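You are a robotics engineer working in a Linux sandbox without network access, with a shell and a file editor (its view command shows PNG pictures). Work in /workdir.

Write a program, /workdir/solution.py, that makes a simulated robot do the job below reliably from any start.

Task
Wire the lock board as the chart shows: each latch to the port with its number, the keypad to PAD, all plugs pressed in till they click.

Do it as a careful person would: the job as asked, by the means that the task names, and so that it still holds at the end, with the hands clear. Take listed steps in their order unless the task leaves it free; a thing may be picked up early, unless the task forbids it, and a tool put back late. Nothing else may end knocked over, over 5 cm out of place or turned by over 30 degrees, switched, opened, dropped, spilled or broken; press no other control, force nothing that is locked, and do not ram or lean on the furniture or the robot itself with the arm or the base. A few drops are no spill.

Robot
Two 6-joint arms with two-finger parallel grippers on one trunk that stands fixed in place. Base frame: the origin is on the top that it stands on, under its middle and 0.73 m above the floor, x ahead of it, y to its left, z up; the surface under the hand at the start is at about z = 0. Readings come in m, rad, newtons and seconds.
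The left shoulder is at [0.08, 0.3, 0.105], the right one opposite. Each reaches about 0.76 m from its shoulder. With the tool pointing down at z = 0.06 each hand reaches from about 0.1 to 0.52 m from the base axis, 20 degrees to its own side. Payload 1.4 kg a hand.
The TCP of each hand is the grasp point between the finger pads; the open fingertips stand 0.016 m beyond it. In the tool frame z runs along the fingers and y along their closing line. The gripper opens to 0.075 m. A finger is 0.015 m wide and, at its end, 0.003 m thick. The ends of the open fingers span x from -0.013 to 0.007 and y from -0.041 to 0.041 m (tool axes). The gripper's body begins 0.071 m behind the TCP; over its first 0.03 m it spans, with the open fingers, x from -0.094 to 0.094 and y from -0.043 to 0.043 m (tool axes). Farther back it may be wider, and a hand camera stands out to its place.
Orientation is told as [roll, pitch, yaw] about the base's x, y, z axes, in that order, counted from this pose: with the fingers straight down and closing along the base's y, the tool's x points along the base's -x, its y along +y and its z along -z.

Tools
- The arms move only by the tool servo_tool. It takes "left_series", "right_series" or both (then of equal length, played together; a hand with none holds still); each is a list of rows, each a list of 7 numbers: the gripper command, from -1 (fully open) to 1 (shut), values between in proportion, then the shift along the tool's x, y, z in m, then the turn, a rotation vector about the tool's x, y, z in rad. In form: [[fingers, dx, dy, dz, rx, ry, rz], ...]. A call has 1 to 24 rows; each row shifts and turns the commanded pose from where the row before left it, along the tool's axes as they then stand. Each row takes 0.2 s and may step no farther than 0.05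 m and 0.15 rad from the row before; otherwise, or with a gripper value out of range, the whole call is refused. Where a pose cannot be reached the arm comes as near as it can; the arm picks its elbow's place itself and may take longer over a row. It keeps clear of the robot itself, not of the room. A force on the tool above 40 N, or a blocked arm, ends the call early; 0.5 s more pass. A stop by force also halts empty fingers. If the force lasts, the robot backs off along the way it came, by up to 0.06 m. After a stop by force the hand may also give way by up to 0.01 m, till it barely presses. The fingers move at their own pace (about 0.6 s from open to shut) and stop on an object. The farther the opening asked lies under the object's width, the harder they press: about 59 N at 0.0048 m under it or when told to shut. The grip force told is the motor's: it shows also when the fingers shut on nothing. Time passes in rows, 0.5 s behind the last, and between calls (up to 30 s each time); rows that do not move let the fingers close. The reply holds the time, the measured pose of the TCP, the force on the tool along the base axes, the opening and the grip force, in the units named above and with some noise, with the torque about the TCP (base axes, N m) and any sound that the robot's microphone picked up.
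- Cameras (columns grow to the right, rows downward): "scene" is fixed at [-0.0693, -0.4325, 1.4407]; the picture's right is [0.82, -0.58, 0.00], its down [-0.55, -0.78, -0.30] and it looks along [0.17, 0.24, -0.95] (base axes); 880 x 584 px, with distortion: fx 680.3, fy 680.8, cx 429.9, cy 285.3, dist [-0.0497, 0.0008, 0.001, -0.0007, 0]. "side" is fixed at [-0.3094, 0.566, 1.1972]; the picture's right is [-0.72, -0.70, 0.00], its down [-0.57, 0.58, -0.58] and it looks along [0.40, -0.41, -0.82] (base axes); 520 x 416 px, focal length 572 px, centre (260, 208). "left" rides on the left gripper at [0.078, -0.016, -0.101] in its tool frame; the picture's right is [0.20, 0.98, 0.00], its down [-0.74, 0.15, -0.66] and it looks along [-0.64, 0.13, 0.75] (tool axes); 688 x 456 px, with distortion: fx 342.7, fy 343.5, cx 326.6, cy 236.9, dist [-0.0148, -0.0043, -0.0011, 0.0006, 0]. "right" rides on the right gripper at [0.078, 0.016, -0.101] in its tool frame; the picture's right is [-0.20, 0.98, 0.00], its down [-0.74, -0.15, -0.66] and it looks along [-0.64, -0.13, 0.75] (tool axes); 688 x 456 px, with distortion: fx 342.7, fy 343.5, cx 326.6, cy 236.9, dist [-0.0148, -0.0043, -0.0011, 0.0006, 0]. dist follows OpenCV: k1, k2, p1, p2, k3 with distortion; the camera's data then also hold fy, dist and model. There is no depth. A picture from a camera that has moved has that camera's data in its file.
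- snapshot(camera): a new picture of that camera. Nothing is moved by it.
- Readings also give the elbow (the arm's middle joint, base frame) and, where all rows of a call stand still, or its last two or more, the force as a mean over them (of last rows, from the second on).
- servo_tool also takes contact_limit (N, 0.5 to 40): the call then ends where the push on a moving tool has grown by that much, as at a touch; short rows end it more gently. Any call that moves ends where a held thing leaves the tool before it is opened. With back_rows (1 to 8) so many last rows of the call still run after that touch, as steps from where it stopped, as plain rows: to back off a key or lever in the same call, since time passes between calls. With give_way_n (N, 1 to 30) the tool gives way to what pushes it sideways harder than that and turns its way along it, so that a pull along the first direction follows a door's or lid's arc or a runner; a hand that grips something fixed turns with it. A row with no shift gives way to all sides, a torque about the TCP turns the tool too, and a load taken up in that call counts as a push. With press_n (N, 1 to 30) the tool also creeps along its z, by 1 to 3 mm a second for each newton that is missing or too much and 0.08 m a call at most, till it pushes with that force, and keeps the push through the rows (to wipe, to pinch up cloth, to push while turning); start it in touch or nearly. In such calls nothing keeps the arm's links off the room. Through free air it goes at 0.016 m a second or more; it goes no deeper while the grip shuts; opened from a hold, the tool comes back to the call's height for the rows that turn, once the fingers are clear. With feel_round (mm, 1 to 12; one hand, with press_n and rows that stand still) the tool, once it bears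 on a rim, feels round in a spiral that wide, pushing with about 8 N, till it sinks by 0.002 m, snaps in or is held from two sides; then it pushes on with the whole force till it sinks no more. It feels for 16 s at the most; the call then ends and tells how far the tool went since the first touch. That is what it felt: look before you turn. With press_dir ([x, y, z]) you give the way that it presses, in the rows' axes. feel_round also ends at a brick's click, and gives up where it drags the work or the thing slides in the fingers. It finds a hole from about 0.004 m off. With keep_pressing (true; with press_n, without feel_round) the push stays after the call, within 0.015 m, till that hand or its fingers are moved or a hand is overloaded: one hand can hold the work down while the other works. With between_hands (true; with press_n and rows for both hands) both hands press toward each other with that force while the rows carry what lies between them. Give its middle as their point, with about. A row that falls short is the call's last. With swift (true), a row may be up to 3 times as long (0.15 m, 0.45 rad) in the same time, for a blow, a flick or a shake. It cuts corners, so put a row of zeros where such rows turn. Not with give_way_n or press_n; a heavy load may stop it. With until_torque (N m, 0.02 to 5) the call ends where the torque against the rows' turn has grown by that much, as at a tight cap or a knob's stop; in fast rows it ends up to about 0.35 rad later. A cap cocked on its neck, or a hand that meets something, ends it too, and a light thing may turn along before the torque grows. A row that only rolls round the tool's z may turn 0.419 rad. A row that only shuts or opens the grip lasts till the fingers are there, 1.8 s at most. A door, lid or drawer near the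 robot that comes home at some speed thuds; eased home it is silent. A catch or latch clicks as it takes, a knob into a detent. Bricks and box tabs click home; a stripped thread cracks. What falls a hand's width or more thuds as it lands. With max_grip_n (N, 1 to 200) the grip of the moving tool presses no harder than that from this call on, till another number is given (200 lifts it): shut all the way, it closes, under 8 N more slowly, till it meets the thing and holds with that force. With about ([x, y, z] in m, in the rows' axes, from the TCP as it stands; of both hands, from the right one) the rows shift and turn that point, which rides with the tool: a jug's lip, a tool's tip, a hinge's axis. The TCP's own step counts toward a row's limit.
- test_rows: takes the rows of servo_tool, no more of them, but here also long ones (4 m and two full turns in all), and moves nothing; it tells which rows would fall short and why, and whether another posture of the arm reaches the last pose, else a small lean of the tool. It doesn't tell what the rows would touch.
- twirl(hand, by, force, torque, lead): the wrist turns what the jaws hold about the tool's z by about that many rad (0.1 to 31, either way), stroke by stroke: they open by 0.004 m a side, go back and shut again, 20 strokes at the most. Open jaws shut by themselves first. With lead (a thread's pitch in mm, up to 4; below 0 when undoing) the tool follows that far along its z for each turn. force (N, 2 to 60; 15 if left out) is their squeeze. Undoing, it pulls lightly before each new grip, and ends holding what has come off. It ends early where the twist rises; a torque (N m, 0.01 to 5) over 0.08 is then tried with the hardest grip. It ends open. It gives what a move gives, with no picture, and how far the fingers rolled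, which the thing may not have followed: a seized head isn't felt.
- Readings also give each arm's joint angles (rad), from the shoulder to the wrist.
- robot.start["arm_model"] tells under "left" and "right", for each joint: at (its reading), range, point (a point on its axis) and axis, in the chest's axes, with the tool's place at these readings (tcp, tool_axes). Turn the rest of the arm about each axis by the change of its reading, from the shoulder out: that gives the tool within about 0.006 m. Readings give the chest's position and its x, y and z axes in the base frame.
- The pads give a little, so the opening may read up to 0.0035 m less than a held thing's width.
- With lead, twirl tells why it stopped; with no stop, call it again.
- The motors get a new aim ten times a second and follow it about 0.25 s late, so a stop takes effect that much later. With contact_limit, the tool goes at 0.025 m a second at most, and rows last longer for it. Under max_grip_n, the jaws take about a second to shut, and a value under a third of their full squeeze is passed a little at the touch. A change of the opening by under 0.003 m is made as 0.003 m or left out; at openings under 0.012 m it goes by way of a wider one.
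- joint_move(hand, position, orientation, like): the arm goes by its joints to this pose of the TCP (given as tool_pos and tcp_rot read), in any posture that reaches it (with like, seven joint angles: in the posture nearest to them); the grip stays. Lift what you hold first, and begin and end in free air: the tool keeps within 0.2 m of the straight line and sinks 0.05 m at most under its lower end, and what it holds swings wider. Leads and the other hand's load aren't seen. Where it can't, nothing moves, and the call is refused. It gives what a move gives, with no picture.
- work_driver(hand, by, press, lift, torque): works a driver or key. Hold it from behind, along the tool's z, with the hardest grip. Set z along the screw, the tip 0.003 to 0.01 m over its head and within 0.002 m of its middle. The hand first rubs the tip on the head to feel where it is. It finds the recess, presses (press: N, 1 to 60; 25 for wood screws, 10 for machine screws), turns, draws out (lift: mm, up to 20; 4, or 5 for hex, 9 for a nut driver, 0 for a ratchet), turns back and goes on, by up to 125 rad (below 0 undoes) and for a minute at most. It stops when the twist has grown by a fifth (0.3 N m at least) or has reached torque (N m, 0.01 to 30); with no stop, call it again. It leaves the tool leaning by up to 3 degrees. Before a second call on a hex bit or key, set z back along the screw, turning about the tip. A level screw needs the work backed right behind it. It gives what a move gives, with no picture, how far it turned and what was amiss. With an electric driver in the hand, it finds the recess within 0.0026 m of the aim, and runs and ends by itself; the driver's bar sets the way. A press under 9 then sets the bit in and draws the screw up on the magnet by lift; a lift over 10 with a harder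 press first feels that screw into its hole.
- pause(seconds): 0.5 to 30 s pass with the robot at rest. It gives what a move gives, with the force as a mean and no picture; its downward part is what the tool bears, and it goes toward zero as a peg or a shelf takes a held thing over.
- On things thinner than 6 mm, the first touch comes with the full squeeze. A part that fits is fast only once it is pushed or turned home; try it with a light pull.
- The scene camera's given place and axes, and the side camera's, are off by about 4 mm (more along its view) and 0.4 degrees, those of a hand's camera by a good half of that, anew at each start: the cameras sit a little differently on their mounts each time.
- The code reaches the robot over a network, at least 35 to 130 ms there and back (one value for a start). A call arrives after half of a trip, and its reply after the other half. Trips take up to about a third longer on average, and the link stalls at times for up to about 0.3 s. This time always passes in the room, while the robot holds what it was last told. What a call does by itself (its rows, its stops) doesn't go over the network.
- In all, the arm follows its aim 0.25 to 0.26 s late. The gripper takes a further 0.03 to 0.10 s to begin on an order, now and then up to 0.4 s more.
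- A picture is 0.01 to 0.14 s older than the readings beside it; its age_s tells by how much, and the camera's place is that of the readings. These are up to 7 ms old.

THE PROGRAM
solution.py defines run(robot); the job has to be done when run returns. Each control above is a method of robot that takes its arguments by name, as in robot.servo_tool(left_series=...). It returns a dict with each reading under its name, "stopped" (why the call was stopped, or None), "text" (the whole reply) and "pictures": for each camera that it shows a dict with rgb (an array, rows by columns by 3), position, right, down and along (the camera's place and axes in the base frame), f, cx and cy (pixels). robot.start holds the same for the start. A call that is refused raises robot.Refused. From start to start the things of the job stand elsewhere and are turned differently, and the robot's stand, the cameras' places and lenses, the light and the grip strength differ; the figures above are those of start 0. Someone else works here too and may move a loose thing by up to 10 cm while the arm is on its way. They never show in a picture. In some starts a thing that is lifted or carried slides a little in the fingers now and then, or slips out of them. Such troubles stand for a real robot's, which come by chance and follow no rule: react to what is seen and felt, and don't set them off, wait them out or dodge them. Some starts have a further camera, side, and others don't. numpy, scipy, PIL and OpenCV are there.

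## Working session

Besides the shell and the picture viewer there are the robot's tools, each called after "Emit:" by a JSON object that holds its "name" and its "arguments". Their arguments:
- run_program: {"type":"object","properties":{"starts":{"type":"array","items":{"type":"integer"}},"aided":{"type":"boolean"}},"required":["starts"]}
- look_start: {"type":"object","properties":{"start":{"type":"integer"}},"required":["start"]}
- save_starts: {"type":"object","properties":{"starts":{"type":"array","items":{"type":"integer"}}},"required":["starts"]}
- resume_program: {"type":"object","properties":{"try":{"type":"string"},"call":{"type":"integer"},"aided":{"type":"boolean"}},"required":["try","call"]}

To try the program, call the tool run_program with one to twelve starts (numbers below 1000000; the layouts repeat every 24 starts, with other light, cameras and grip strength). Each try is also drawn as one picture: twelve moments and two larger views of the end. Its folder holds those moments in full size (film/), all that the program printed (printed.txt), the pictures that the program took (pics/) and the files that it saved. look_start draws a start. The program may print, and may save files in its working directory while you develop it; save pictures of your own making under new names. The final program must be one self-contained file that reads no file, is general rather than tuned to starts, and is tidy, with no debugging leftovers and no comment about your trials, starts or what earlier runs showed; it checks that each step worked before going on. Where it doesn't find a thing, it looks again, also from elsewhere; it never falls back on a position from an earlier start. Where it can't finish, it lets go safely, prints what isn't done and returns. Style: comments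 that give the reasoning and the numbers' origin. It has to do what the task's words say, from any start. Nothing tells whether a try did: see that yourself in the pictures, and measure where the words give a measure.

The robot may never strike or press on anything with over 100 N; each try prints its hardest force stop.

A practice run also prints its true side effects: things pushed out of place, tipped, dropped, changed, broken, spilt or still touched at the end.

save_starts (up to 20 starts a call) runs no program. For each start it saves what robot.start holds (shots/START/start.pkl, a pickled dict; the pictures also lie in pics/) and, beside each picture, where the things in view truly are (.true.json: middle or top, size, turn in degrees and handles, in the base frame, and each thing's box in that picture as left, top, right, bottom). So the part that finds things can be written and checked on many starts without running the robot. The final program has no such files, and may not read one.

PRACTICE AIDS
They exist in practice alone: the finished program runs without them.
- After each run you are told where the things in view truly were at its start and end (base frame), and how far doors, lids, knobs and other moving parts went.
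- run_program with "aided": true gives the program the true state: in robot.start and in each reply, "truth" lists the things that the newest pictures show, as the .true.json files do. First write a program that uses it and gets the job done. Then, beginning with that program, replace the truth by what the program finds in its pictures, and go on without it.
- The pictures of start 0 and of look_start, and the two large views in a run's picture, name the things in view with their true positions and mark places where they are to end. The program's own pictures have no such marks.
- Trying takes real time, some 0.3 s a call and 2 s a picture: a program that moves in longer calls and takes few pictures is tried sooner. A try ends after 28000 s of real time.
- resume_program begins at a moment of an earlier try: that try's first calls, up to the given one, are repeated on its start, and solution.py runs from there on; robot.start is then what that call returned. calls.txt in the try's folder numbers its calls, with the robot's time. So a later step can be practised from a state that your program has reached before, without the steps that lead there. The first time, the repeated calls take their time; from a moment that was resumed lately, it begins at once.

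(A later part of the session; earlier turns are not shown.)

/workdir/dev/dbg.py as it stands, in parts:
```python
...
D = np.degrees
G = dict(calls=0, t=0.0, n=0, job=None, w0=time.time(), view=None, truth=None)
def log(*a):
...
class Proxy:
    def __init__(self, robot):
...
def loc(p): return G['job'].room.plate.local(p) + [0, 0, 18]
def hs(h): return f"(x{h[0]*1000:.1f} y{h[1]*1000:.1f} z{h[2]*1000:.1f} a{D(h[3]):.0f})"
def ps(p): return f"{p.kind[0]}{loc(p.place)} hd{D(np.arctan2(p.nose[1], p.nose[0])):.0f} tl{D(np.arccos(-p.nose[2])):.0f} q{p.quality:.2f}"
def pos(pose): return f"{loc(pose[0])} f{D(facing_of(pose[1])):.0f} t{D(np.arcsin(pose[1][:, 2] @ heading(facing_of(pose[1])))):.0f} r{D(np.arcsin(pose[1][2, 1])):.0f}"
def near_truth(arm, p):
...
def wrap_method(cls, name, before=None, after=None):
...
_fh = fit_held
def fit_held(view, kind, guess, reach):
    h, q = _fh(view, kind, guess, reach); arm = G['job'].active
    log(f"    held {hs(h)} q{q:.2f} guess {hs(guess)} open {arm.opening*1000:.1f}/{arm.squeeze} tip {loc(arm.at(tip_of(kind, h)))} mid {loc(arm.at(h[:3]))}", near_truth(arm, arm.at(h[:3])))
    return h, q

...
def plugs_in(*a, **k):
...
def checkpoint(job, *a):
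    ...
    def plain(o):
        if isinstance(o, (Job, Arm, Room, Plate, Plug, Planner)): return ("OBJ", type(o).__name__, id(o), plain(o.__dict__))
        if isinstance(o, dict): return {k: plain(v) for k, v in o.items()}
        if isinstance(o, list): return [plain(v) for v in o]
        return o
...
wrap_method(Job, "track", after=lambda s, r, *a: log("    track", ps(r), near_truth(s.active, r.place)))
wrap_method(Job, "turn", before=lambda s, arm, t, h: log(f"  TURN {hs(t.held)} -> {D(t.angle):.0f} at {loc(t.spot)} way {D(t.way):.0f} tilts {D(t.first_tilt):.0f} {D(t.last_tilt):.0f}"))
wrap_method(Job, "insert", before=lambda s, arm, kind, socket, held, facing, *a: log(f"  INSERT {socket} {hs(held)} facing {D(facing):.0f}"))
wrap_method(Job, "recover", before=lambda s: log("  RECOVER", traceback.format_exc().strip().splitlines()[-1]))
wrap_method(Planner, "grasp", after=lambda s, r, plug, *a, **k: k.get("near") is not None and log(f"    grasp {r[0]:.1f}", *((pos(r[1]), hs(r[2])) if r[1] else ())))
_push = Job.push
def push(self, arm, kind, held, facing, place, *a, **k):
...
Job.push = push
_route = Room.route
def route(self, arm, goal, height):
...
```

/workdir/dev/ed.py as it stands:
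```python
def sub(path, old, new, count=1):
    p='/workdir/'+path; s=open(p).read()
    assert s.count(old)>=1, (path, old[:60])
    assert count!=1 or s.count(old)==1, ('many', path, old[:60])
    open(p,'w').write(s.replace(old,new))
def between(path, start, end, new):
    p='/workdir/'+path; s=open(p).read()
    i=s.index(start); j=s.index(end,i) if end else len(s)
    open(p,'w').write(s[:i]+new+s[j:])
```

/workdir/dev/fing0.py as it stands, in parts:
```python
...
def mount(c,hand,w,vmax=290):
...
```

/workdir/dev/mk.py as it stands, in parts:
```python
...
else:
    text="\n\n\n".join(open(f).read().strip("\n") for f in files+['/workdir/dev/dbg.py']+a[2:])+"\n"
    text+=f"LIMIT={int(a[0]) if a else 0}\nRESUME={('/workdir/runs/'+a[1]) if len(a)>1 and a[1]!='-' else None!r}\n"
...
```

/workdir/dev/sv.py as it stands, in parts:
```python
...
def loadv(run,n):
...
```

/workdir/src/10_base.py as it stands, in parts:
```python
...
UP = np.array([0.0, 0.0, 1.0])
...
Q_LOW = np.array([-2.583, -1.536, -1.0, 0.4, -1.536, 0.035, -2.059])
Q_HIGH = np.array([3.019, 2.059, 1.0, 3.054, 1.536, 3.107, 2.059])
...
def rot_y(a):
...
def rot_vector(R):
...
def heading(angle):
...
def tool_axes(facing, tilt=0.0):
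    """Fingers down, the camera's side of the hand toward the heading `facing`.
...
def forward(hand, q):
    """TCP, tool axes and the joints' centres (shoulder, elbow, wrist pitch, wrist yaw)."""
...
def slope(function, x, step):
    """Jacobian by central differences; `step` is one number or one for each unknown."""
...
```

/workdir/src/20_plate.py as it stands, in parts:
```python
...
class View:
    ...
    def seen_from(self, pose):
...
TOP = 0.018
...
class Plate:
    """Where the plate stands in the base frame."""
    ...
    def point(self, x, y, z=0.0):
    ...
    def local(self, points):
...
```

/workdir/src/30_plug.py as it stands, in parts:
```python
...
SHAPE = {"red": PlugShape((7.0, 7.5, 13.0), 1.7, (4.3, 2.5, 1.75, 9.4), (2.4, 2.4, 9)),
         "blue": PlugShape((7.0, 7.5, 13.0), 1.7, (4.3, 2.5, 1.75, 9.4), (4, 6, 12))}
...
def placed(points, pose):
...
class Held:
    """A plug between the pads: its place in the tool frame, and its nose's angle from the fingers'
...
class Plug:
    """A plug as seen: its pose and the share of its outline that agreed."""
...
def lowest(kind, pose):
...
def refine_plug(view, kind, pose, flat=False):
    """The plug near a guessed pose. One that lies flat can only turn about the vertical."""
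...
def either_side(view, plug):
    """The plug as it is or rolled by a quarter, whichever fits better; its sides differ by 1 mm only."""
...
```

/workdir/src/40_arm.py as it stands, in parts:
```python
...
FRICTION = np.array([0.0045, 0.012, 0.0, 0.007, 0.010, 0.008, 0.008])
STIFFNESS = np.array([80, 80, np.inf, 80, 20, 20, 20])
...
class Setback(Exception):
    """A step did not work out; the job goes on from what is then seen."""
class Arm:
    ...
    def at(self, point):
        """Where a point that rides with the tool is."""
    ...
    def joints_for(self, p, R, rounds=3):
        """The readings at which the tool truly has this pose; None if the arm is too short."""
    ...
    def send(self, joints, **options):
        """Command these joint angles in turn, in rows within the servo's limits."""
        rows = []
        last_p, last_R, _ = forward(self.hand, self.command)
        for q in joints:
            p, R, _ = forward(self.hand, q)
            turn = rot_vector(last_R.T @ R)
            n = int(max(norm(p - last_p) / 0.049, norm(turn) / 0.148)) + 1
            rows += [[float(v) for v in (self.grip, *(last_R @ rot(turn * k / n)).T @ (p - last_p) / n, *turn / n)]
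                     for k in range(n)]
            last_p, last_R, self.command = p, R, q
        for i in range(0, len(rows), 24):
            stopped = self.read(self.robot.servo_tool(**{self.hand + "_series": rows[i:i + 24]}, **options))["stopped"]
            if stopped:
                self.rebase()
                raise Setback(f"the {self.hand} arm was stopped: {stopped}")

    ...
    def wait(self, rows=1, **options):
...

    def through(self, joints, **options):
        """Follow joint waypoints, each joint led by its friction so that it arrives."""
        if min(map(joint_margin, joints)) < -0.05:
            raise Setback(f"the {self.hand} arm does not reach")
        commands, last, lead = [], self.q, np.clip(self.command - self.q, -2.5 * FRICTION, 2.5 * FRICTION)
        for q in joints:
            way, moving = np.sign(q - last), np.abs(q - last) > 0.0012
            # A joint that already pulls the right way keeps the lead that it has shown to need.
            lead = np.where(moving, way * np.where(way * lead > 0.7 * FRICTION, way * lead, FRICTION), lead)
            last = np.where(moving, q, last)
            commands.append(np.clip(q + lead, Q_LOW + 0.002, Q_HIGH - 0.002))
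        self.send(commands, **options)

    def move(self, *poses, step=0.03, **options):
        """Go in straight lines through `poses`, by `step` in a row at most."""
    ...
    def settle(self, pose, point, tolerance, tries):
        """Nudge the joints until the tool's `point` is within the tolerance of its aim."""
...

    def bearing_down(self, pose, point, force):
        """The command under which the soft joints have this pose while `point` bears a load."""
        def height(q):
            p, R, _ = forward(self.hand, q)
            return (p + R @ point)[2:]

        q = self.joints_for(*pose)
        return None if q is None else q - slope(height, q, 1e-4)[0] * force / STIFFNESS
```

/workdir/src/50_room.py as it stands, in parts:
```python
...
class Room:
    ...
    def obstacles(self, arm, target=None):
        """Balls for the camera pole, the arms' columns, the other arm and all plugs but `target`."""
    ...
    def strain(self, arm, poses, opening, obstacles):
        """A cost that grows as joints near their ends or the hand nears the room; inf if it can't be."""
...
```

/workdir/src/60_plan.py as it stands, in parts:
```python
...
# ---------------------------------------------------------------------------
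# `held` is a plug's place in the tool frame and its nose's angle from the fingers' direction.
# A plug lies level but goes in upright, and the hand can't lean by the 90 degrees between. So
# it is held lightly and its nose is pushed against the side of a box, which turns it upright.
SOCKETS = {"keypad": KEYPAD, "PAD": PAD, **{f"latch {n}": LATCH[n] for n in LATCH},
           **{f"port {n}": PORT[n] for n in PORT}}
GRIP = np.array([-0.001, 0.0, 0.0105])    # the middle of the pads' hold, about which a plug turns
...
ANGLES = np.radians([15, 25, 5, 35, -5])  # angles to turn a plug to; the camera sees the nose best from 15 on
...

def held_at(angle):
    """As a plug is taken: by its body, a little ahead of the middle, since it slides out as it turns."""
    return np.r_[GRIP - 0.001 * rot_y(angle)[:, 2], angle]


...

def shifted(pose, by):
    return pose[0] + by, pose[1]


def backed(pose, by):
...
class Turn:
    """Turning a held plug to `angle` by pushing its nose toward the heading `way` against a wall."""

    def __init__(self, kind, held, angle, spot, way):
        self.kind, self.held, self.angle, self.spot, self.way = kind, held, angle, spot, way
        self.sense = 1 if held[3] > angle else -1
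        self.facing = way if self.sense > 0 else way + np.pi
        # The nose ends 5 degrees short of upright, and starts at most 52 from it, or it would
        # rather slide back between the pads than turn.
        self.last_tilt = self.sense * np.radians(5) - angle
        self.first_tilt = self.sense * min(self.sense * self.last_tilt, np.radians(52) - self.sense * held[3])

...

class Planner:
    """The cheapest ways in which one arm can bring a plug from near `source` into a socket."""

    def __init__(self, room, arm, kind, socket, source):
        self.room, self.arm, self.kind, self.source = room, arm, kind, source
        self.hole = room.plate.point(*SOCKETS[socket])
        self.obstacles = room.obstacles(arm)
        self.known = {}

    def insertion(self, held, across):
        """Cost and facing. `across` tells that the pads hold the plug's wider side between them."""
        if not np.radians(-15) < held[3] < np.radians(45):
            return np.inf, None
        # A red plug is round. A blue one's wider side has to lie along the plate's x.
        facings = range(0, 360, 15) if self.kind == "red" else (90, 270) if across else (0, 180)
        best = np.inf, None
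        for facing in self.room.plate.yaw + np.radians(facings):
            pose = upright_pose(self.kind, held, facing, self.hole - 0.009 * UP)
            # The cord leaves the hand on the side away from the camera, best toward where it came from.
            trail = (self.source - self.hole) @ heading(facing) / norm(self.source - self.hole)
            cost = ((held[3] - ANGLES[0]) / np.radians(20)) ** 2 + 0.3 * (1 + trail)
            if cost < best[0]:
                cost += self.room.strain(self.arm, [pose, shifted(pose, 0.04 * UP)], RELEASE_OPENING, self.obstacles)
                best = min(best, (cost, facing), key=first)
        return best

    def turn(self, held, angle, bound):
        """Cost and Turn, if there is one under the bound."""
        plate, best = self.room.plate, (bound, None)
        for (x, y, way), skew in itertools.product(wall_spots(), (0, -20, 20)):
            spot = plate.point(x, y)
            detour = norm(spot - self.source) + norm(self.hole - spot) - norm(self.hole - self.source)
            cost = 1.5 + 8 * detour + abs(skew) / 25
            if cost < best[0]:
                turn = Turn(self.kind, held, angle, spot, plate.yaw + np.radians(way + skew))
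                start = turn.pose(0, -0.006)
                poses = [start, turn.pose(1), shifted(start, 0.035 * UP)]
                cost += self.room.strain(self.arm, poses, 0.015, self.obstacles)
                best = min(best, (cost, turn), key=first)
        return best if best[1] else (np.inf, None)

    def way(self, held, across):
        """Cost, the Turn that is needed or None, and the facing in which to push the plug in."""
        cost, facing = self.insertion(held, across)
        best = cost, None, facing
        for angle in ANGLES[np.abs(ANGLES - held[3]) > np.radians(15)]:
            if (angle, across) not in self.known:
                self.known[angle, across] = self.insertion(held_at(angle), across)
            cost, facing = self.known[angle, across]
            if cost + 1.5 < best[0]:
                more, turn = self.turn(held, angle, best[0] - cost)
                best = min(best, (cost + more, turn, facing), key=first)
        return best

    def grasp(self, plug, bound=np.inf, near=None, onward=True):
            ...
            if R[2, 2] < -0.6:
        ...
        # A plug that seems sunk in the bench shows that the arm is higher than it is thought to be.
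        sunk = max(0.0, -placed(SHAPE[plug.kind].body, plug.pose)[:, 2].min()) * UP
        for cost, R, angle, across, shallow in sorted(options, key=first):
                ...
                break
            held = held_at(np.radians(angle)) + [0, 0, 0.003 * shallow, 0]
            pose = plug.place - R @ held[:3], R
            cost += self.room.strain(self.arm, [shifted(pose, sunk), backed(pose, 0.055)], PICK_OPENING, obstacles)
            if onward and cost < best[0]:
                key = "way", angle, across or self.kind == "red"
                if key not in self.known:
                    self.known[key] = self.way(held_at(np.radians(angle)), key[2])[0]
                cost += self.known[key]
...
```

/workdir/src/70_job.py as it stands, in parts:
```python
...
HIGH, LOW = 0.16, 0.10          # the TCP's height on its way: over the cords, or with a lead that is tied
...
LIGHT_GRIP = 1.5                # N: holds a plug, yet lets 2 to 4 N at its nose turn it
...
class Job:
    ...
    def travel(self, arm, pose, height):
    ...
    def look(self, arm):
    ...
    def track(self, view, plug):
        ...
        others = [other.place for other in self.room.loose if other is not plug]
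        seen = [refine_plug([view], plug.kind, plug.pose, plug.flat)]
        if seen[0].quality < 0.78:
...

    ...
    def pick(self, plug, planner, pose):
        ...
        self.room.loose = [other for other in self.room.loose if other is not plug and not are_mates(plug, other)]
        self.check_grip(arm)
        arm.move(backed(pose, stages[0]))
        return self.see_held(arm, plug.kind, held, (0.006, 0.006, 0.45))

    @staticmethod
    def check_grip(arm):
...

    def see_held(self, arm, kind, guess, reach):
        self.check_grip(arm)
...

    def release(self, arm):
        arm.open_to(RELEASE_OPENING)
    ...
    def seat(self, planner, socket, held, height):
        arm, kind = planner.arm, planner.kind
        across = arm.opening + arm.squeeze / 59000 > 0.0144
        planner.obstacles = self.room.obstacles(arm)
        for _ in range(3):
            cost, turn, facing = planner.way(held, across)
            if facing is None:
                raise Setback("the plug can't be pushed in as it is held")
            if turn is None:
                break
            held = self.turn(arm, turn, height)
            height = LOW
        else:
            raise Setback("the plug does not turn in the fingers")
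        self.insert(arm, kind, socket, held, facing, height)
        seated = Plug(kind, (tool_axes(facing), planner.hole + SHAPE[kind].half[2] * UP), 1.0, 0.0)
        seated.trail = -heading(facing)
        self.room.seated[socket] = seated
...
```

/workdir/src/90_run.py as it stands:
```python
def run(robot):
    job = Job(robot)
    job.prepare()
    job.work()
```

```bash
cd /workdir/dev && cat > e.py <<'EOF'
from ed import *
A='src/40_arm.py'
between(A,'    def bearing_down(',None,'''    def bear(self, poses, point, force, rows=2):
        """Go through poses at which `point` pushes with `force`; the soft joints need commands beyond them."""
        def place(q):
            p, R, _ = forward(self.hand, q)
            return p + R @ point

        joints = [self.joints_for(*pose) for pose in poses]
        self.check_reach(joints)
        lead = force @ slope(place, joints[-1], 1e-4) / STIFFNESS + FRICTION * np.tanh((joints[-1] - self.q) / 0.002)
        stops = [self.command] + [q + lead for q in joints]
        self.send([q for a, b in zip(stops, stops[1:]) for q in np.linspace(a, b, rows + 1)[1:]])
''')
sub(A,'''        if min(map(joint_margin, joints)) < -0.05:
            raise Setback(f"the {self.hand} arm does not reach")
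        commands''','''        self.check_reach(joints)
        commands''')
sub(A,'''    def through(self''','''    def check_reach(self, joints):
        if min(map(joint_margin, joints)) < -0.05:
            raise Setback(f"the {self.hand} arm does not reach")

    def through(self''')
sub(A,'commands.append(np.clip(q + lead, Q_LOW + 0.002, Q_HIGH - 0.002))','commands.append(q + lead)')
sub(A,'''        for q in joints:
            p, R, _ = forward(self.hand, q)
            turn =''','''        for q in np.clip(joints, Q_LOW + 0.002, Q_HIGH - 0.002):
            p, R, _ = forward(self.hand, q)
            turn =''')

P='src/60_plan.py'
sub(P,'''# `held` is a plug's place in the tool frame and its nose's angle from the fingers' direction.
''','')
between(P,'def held_at(','def shifted(','''def held_at(kind, across, angle, shallow=0.0):
    """As a plug is best taken: by its middle, or 4 mm behind that if it has far to turn and slide."""
    ahead = np.interp(abs(angle - ANGLES[0]), np.radians([20, 45]), [-0.001, 0.004])
    return Held(kind, across, GRIP + [ahead * np.sin(angle), 0, min(ahead, 0) * np.cos(angle) + shallow], angle)


def turned(held, angle):
    """A plug after a turn between the pads; the push that turns it also slides it by 10 mm a radian."""
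    by = angle - held.angle
    return held.at(GRIP + rot_y(by) @ (held.place - GRIP) + 0.01 * by * rot_y(angle)[:, 0], angle)


def upright_pose(held, facing, place):
    """The tool's pose that stands the plug upright with its tip at `place`."""
    R = tool_axes(facing, -held.angle)
    return place - R @ held.tip, R


''')
between(P,'    def __init__(self, kind, held, angle, spot, way):','class Planner:','''    def __init__(self, held, angle, spot, way):
        self.held, self.angle, self.spot, self.way = held, angle, spot, heading(way)
        self.sense = 1 if held.angle > angle else -1
        self.facing = way if self.sense > 0 else way + np.pi
        # The nose ends 5 degrees short of upright, and starts at most 52 from it, or it would
        # rather slide back between the pads than turn.
        last = self.sense * np.radians(5) - angle
        self.tilts = self.sense * min(self.sense * last, np.radians(52) - self.sense * held.angle), last

    def pose(self, held, gap=0.0):
        """The tool's pose that sets the plug, as it is then held, with its nose `gap` before the wall."""
        tilt = np.interp((held.angle - self.held.angle) / (self.angle - self.held.angle), [0, 1], self.tilts)
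        R, shape = tool_axes(self.facing, tilt), SHAPE[held.kind]
        # The tip stays a little under the middle of the 15 mm wall; at the end only the nose may
        # lie under the wall's top.
        depth = np.interp(abs(held.angle + tilt), np.radians([15, 30]), [shape.tip - shape.half[2] - 0.002, 0.009])
        ahead = ((placed(shape.nose, held.pose) - held.tip) @ R.T @ self.way).max()
        return self.spot - depth * UP - (ahead + gap) * self.way - R @ held.tip, R


''')
sub(P,'''    def insertion(self, held, across):
        """Cost and facing. `across` tells that the pads hold the plug's wider side between them."""
        if not np.radians(-15) < held[3] < np.radians(45):''','''    def insertion(self, held):
        """Cost and facing."""
        if not np.radians(-15) < held.angle < np.radians(45):''')
sub(P,'if across else (0, 180)','if held.across else (0, 180)')
sub(P,'upright_pose(self.kind, held, facing, self.hole','upright_pose(held, facing, self.hole')
sub(P,'((held[3] - ANGLES[0])','((held.angle - ANGLES[0])')
sub(P,'cost = 1.5 + 8 * detour + abs(skew) / 25','cost = 1.5 + abs(angle - held.angle) / 0.6 + 8 * detour + abs(skew) / 25')
between(P,'                turn = Turn(self.kind','                cost += self.room.strain(self.arm, poses, 0.015','''                turn = Turn(held, angle, spot, plate.yaw + np.radians(way + skew))
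                start = turn.pose(held, 0.006)
                poses = [start, turn.pose(turned(held, angle)), shifted(start, 0.035 * UP)]
''')
between(P,'    def way(self','            if cost + 1.5 < best[0]','''    def way(self, held):
        """Cost, the Turn that is needed or None, and the facing in which to push the plug in."""
        cost, facing = self.insertion(held)
        best = cost, None, facing
        for angle in ANGLES[np.abs(ANGLES - held.angle) > np.radians(15)]:
            if (angle, held.across) not in self.known:
                self.known[angle, held.across] = self.insertion(held_at(self.kind, held.across, angle))
            cost, facing = self.known[angle, held.across]
''')
sub(P,'sunk = max(0.0, -placed(SHAPE[plug.kind].body, plug.pose)[:, 2].min()) * UP','sunk = max(0.0, -lowest(plug.kind, plug.pose)) * UP')
sub(P,'''            held = held_at(np.radians(angle)) + [0, 0, 0.003 * shallow, 0]
            pose = plug.place - R @ held[:3], R''','''            held = held_at(plug.kind, across or plug.kind == "red", np.radians(angle), 0.003 * shallow)
            pose = plug.place - R @ held.place, R''')
sub(P,'''                key = "way", angle, across or self.kind == "red"
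                if key not in self.known:
                    self.known[key] = self.way(held_at(np.radians(angle)), key[2])[0]''','''                key = "way", angle, held.across
                if key not in self.known:
                    self.known[key] = self.way(held)[0]''')

J='src/70_job.py'
sub(J,'seen = [refine_plug([view], plug.kind, plug.pose, plug.flat)]','seen = [either_side(view, refine_plug(view, plug.kind, plug.pose, plug.flat))]')
sub(J,'''        self.check_grip(arm)
        arm.move(backed(pose, stages[0]))
        return self.see_held(arm, plug.kind, held, (0.006, 0.006, 0.45))''','''        self.check_grip(arm)
        arm.move(backed(pose, stages[0]))
        # The pads give by 1 mm for 59 N; the body's sides measure 14 and 15 mm.
        across = arm.opening + arm.squeeze / 59000 > 0.0144
        return self.see_held(arm, Held(plug.kind, across, held.place, held.angle), 0.006, 0.45)''')
between(J,'    def see_held(','    def release(','''    def see_held(self, arm, guess, shift=0.003, turn=0.2):
        self.check_grip(arm)
        view = self.look(arm).seen_from(arm.mount)
        held, quality = fit_held(view, guess, shift, turn)
        if quality < 0.6:
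            held, quality = max((held, quality), fit_held(view, guess, 0.009, 0.7), key=lambda fit: fit[1])
        if quality < 0.4:
            raise Setback("the plug sits badly in the fingers")
        return held

    def turn(self, arm, turn, height):
        """Turn the plug in the fingers against a wall, with a look after each step; gives it as then held."""
        self.travel(arm, shifted(turn.pose(turn.held, 0.006), 0.03 * UP), height)
        held = self.see_held(arm, turn.held)
        start = turn.pose(held, 0.005)
        arm.move(shifted(start, 0.015 * UP), start, step=0.012)
        arm.settle(start, held.tip, 0.0015, 2)
        arm.wait(2, max_grip_n=LIGHT_GRIP)
        force = 2.5
        while force < 10 and turn.sense * (held.angle - turn.angle) > np.radians(6):
            aim = turned(held, held.angle - turn.sense * min(abs(held.angle - turn.angle), np.radians(18)))
            arm.bear([turn.pose(held), turn.pose(aim)], held.tip, force * turn.way)
            held = self.see_held(arm, turned(held, (held.angle + aim.angle) / 2), 0.004, 0.35)
            # A step that falls short by a radian's 30 mm at the hand lacks 9 N, at the arm's 0.3 N/mm.
            force += 7 * turn.sense * (held.angle - aim.angle) + 0.1
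        arm.wait(2, max_grip_n=200)
        clear = shifted(arm.pose, -0.003 * turn.way)
        arm.move(clear, shifted(clear, 0.03 * UP))
        return held

    def set_down(self, arm, held, facing, place):
        """Set the tip down at `place` with about 4 N; gives how far it sank below that."""
        arm.bear([upright_pose(held, facing, place - 0.003 * UP)], held.tip, -3.5 * UP, 3)
        return place[2] - arm.at(held.tip)[2]

    def gauged(self, arm, held):
        """The plug that stands on the board's level, seen anew. A picture tells the line of sight
        to it well but its distance badly; the touch tells that."""
        held = self.see_held(arm, held)
        sight = held.place - arm.mount[1]
        stretch = (TOP - arm.at(held.tip)[2]) / (arm.pose[1] @ sight)[2]
        return held.at(held.place + np.clip(stretch, -0.05, 0.05) * sight, held.angle)

    def push(self, arm, held, facing, hole):
        """Push the plug home in steps of force; tells whether it clicked."""
        arm.heard = ""
        # A plug snaps in at 15 to 22 N, 9 mm deep; from about 27 N on it slides in the fingers.
        for force in (18, 26):
            arm.bear([upright_pose(held, facing, hole - 0.009 * UP)], held.tip, -force * UP, 4)
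            if "snap" in arm.heard:
                break
        arm.send([(arm.command + arm.q) / 2, arm.q])
        return "snap" in arm.heard

    def insert(self, arm, socket, held, facing, height):
        hole = self.room.plate.point(*SOCKETS[socket])
        # The flat to touch lies clear of the socket: beside a round one, along a blue one, off the keys.
        aside = 0.009 * heading(facing + np.pi / 2) if held.kind == "red" else 0.014 * self.room.plate.R[:, 0]
        self.travel(arm, upright_pose(held, facing, hole + aside + 0.03 * UP), height)
        for side in (1, -1, 1):
            held = self.see_held(arm, held)
            arm.move(upright_pose(held, facing, hole + side * aside + 0.005 * UP), step=0.012)
            self.set_down(arm, held, facing, hole + side * aside)
            for _ in range(2):
                held = self.gauged(arm, held)
                over = upright_pose(held, facing, hole + 0.004 * UP)
                arm.move(shifted(arm.pose, 0.006 * UP), over, step=0.006)
                self.look(arm)
                arm.settle(over, held.tip, 0.001, 3)
                if self.set_down(arm, held, facing, hole) > 0.0022:
                    if self.push(arm, held, facing, hole):
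                        return
                    break
            arm.move(shifted(arm.pose, 0.02 * UP), step=0.005)
        raise Setback(f"the plug does not click into {socket}")

''')
between(J,'        across = arm.opening + arm.squeeze / 59000 > 0.0144\n        planner.obstacles','        seated.trail','''        planner.obstacles = self.room.obstacles(arm)
        for turns in itertools.count():
            _, turn, facing = planner.way(held)
            if facing is None or turn and turns == 3:
                raise Setback("the plug can't be pushed in as it is held")
            if turn is None:
                break
            held = self.turn(arm, turn, height)
            height = LOW
        self.insert(arm, socket, held, facing, height)
        seated = Plug(kind, (tool_axes(facing), planner.hole + SHAPE[kind].half[2] * UP), 1.0)
''')

B='dev/dbg.py'
sub(B,'''def hs(h): return f"(x{h[0]*1000:.1f} y{h[1]*1000:.1f} z{h[2]*1000:.1f} a{D(h[3]):.0f})"''','''def hs(h): return f"(x{h.place[0]*1000:.1f} y{h.place[1]*1000:.1f} z{h.place[2]*1000:.1f} a{D(h.angle):.0f}{'' if h.across else ' n'})"''')
sub(B,'''tl{D(np.arccos(-p.nose[2])):.0f} q''','''tl{D(np.arccos(-p.nose[2])):.0f} y{abs(p.axes[2,1]):.1f} q''')
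between(B,'def fit_held(','_pi = ','''def fit_held(view, guess, *a):
    h, q = _fh(view, guess, *a); arm = G['job'].active
    log(f"    held {hs(h)} q{q:.2f} guess {hs(guess)} open {arm.opening*1000:.1f}/{arm.squeeze} tip {loc(arm.at(h.tip))} mid {loc(arm.at(h.place))}", near_truth(arm, arm.at(h.place)))
    return h, q

''')
sub(B,'(Job, Arm, Room, Plate, Plug, Planner)','(Job, Arm, Room, Plate, Plug, Planner, Held)')
sub(B,'''way {D(t.way):.0f} tilts {D(t.first_tilt):.0f} {D(t.last_tilt):.0f}"))''','''way {t.way} tilts {D(np.array(t.tilts))}"))''')
sub(B,'lambda s, arm, kind, socket, held, facing, *a: log','lambda s, arm, socket, held, facing, *a: log')
between(B,'_push = Job.push','_route = ','''def bear_log(arm, r, poses, point, force, *a):
    log("      bear", force, "aim", loc(poses[-1][0] + poses[-1][1] @ point), "got", loc(arm.at(point)), "F", np.array(arm.reply[arm.hand + "_ft_force"]), "rot", D(rot_vector(arm.pose[1] @ poses[-1][1].T)))
wrap_method(Arm, "bear", after=bear_log)
wrap_method(Job, "set_down", before=lambda s, arm, held, facing, place: log("      over", (arm.at(held.tip) - place) * 1000))
wrap_method(Job, "gauged", after=lambda s, r, arm, held: log("    GAUGED", hs(r), "tip", loc(arm.at(r.tip))))
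''')
EOF
python3 e.py && cd /workdir && cat > dev/redfirst.py <<'EOF'
WIRING = WIRING[1:] + WIRING[:1]
EOF
cat > dev/c2.py <<'EOF'
from sv import *
# refit saved blue views
for run,n,across,g in [('023_start20',6,True,(-1,11,73)),('023_start20',7,True,(-1,11,73)),('023_start20',8,True,(-3,13,62)),('023_start20',10,True,(-3,13,52)),('023_start20',13,True,(-9,14,20)),('023_start20',18,False,(0,12,73)),('023_start20',22,False,(-5,20,15)),('023_start20',23,False,(-5,20,15)),('023_start20',24,False,(-5,20,15))]:
    v=loadv(run,n); h,q=fit_held(v.seen_from(v.d['mount']),Held('blue',across,[g[0]/1000,0,g[1]/1000],Rd(g[2])),0.006,0.3)
    p,R=v.d['pose']; pl=Plate(*v.d['plate'][0][:2],v.d['plate'][1])
    print(n,h.place*1000,round(D(h.angle)),round(q,2),'tip',pl.local(p+R@h.tip)+[0,0,18])
for run,ns in [('023_start20',[2,3,4,5,14,15,16,17]),('023_start7',[2,3,4])]:
  for n in ns:
    v=loadv(run,n); pl=Plate(*v.d['plate'][0][:2],v.d['plate'][1])
    print(n,[(np.round(pl.local(p.place)+[0,0,18],1),round(abs(p.axes[2,1]),1),round(p.quality,2)) for p in plugs_in(v,'blue')])
EOF
cd dev && python3 c2.py
```

```text
6 [-0.7595 -0.1055 10.8276] 72 0.92 tip [ -62.7421 -486.4416   53.0931]
7 [ 0.0732 -0.0104  9.9956] 71 0.9 tip [-109.5384 -125.5302   37.6255]
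8 [-2.674  -0.2131 13.1484] 61 0.96 tip [-112.2463 -128.83     12.9503]
10 [-3.0179 -0.0609 12.4646] 51 0.92 tip [-111.6509 -129.6403   12.7528]
13 [-9.8558  0.1814 14.6968] 20 0.84 tip [-110.5559 -127.2953    7.7771]
18 [ 8.9185 -0.0596 12.5147] 74 0.81 tip [ -34.7181 -256.0267   44.8496]
22 [-7.5745  0.2546 25.4284] 15 0.92 tip [-163.3609 -100.774    47.1631]
23 [-6.5368  0.6305 23.9865] 12 0.9 tip [-167.7752  -97.7766   29.1052]
24 [-6.6221  0.5993 24.113 ] 13 0.89 tip [-168.7298  -98.1089   28.5653]
2 [(array([ -26.9, -528.6,    7.6]), np.float64(0.0), np.float64(0.92)), (array([ -49. , -486.6,    6.8]), np.float64(0.0), np.float64(0.9))]
3 [(array([ -30.5, -527.9,    7. ]), np.float64(0.0), np.float64(0.93)), (array([ -53.2, -486. ,    6.8]), np.float64(0.0), np.float64(0.87))]
4 [(array([ -52.3, -485. ,    4.8]), np.float64(0.0), np.float64(0.88)), (array([ -30.4, -526.9,    7. ]), np.float64(0.0), np.float64(0.87))]
5 [(array([ -30.2, -524.1,    7.3]), np.float64(0.0), np.float64(0.9)), (array([ -52.7, -482.4,    5.9]), np.float64(0.0), np.float64(0.81))]
14 [(array([ -41.6, -467.4,   10.5]), np.float64(0.7), np.float64(0.93)), (array([ -21.8, -271. ,    7.1]), np.float64(0.0), np.float64(0.84))]
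15 [(array([ -23.3, -270.6,    9.1]), np.float64(0.9), np.float64(0.88)), (array([ -41.4, -467.1,   10.1]), np.float64(0.7), np.float64(0.86))]
16 [(array([ -24.9, -271.6,    7.2]), np.float64(1.0), np.float64(0.85))]
17 [(array([ -25.1, -270.2,    4.7]), np.float64(1.0), np.float64(0.81))]
2 [(array([ -82.1, -533. ,    5.4]), np.float64(0.0), np.float64(0.85)), (array([ -82.9, -485.2,    6.8]), np.float64(0.0), np.float64(0.8))]
3 [(array([ -83.2, -530.6,    4.6]), np.float64(0.0), np.float64(0.91)), (array([ -82.8, -483. ,    3.2]), np.float64(0.0), np.float64(0.9))]
4 [(array([ -82.7, -529.4,    3.4]), np.float64(0.0), np.float64(0.92)), (array([ -82. , -481.6,    1. ]), np.float64(0.0), np.float64(0.9))]
```

```bash
cd /workdir && python3 dev/mk.py 4 && python3 -m pyflakes solution.py 2>/dev/null | head
```

```text
1846 lines
```

Emit:
{"name": "run_program", "arguments": {"starts": [20,7], "aided": true}}

```text
start 20: the program ran to its end; ended at 200 s after 157 calls; force stops 0; side effects: none; picture: runs/024_start20/film.png
truly, at the start (base frame, m): red lead middle [0.153, 0.327, 0.003]; red plug middle [0.149, 0.23, 0.007], turned 12.0 degrees; red plug middle [0.196, 0.24, 0.007], turned 12.0 degrees; red lead middle [0.23, -0.425, 0.003]; red plug middle [0.253, -0.331, 0.007], turned -180.0 degrees; red plug middle [0.206, -0.331, 0.007], turned 180.0 degrees; red lead middle [0.275, 0.352, 0.003]; red plug middle [0.289, 0.256, 0.007], turned 22.0 degrees; red plug middle [0.333, 0.275, 0.007], turned 22.0 degrees; red lead middle [0.296, -0.415, 0.003]; red plug middle [0.336, -0.327, 0.007], turned 170.0 degrees; red plug middle [0.288, -0.319, 0.007], turned 170.0 degrees; red lead middle [0.478, 0.37, 0.003]; red plug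 middle [0.432, 0.284, 0.007], turned -14.0 degrees; red plug middle [0.479, 0.273, 0.007], turned -14.0 degrees; red lead middle [0.505, -0.447, 0.004]
truly, at the end (base frame, m): red lead middle [0.153, 0.327, 0.003]; red plug middle [0.149, 0.23, 0.007], turned 12.0 degrees; red plug middle [0.196, 0.24, 0.007], turned 12.0 degrees; red lead middle [0.23, -0.425, 0.003]; red plug middle [0.253, -0.331, 0.007], turned -180.0 degrees; red plug middle [0.206, -0.331, 0.007], turned 180.0 degrees; red lead middle [0.275, 0.352, 0.003]; red plug middle [0.289, 0.256, 0.007], turned 22.0 degrees; red plug middle [0.333, 0.275, 0.007], turned 22.0 degrees; red lead middle [0.507, -0.276, 0.05]; red plug middle [0.47, -0.195, 0.031], turned -135.0 degrees; red plug middle [0.414, -0.33, 0.009], turned -85.0 degrees; red lead middle [0.478, 0.37, 0.003]; red plug middle [0.432, 0.284, 0.007], turned -14.0 degrees; red plug middle [0.479, 0.273, 0.007], turned -14.0 degrees; red lead middle [0.414, -0.295, 0.004]
Trying again: the fingers hold no plug by its body
seated 3 t 199.9 wall 354

start 7: the program ran to its end; ended at 187 s after 122 calls; force stops 0; side effects: none; picture: runs/024_start7/film.png
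truly, at the start (base frame, m): red lead middle [0.184, 0.565, 0.003]; red plug middle [0.11, 0.502, 0.007], turned -35.0 degrees; red plug middle [0.15, 0.474, 0.007], turned -35.0 degrees; red lead middle [0.202, -0.155, 0.003]; red plug middle [0.22, -0.06, 0.007], turned -177.0 degrees; red plug middle [0.172, -0.063, 0.007], turned -177.0 degrees; red lead middle [0.303, 0.667, 0.003]; red plug middle [0.299, 0.57, 0.007], turned 11.0 degrees; red plug middle [0.346, 0.58, 0.007], turned 11.0 degrees; red lead middle [0.336, -0.15, 0.003]; red plug middle [0.336, -0.053, 0.007], turned -166.0 degrees; red plug middle [0.289, -0.065, 0.007], turned -166.0 degrees; red lead middle [0.392, 0.668, 0.003]; red plug middle [0.398, 0.572, 0.007], turned 18.0 degrees; red plug middle [0.444, 0.586, 0.007], turned 18.0 degrees; red lead middle [0.404, -0.143, 0.003]
truly, at the end (base frame, m): red lead middle [0.184, 0.565, 0.003]; red plug middle [0.11, 0.502, 0.007], turned -35.0 degrees; red plug middle [0.15, 0.474, 0.007], turned -35.0 degrees; red lead middle [0.202, -0.155, 0.003]; red plug middle [0.22, -0.06, 0.007], turned -177.0 degrees; red plug middle [0.172, -0.063, 0.007], turned -177.0 degrees; red lead middle [0.303, 0.667, 0.003]; red plug middle [0.299, 0.57, 0.007], turned 11.0 degrees; red plug middle [0.346, 0.58, 0.007], turned 11.0 degrees; red lead middle [0.335, -0.152, 0.003]; red plug middle [0.335, -0.053, 0.007], turned -166.0 degrees; red plug middle [0.289, -0.068, 0.007], turned -167.0 degrees; red lead middle [0.392, 0.668, 0.003]; red plug middle [0.398, 0.572, 0.007], turned 18.0 degrees; red plug middle [0.444, 0.586, 0.007], turned 18.0 degrees; red lead middle [0.403, -0.14, 0.003]
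Trying again: the free end of the lead in keypad is not in sight or in reach
Trying again: the free end of the lead in keypad is not in sight or in reach
Trying again: the free end of the lead in keypad is not in sight or in reach
seated 1 t 187.1 wall 251
```

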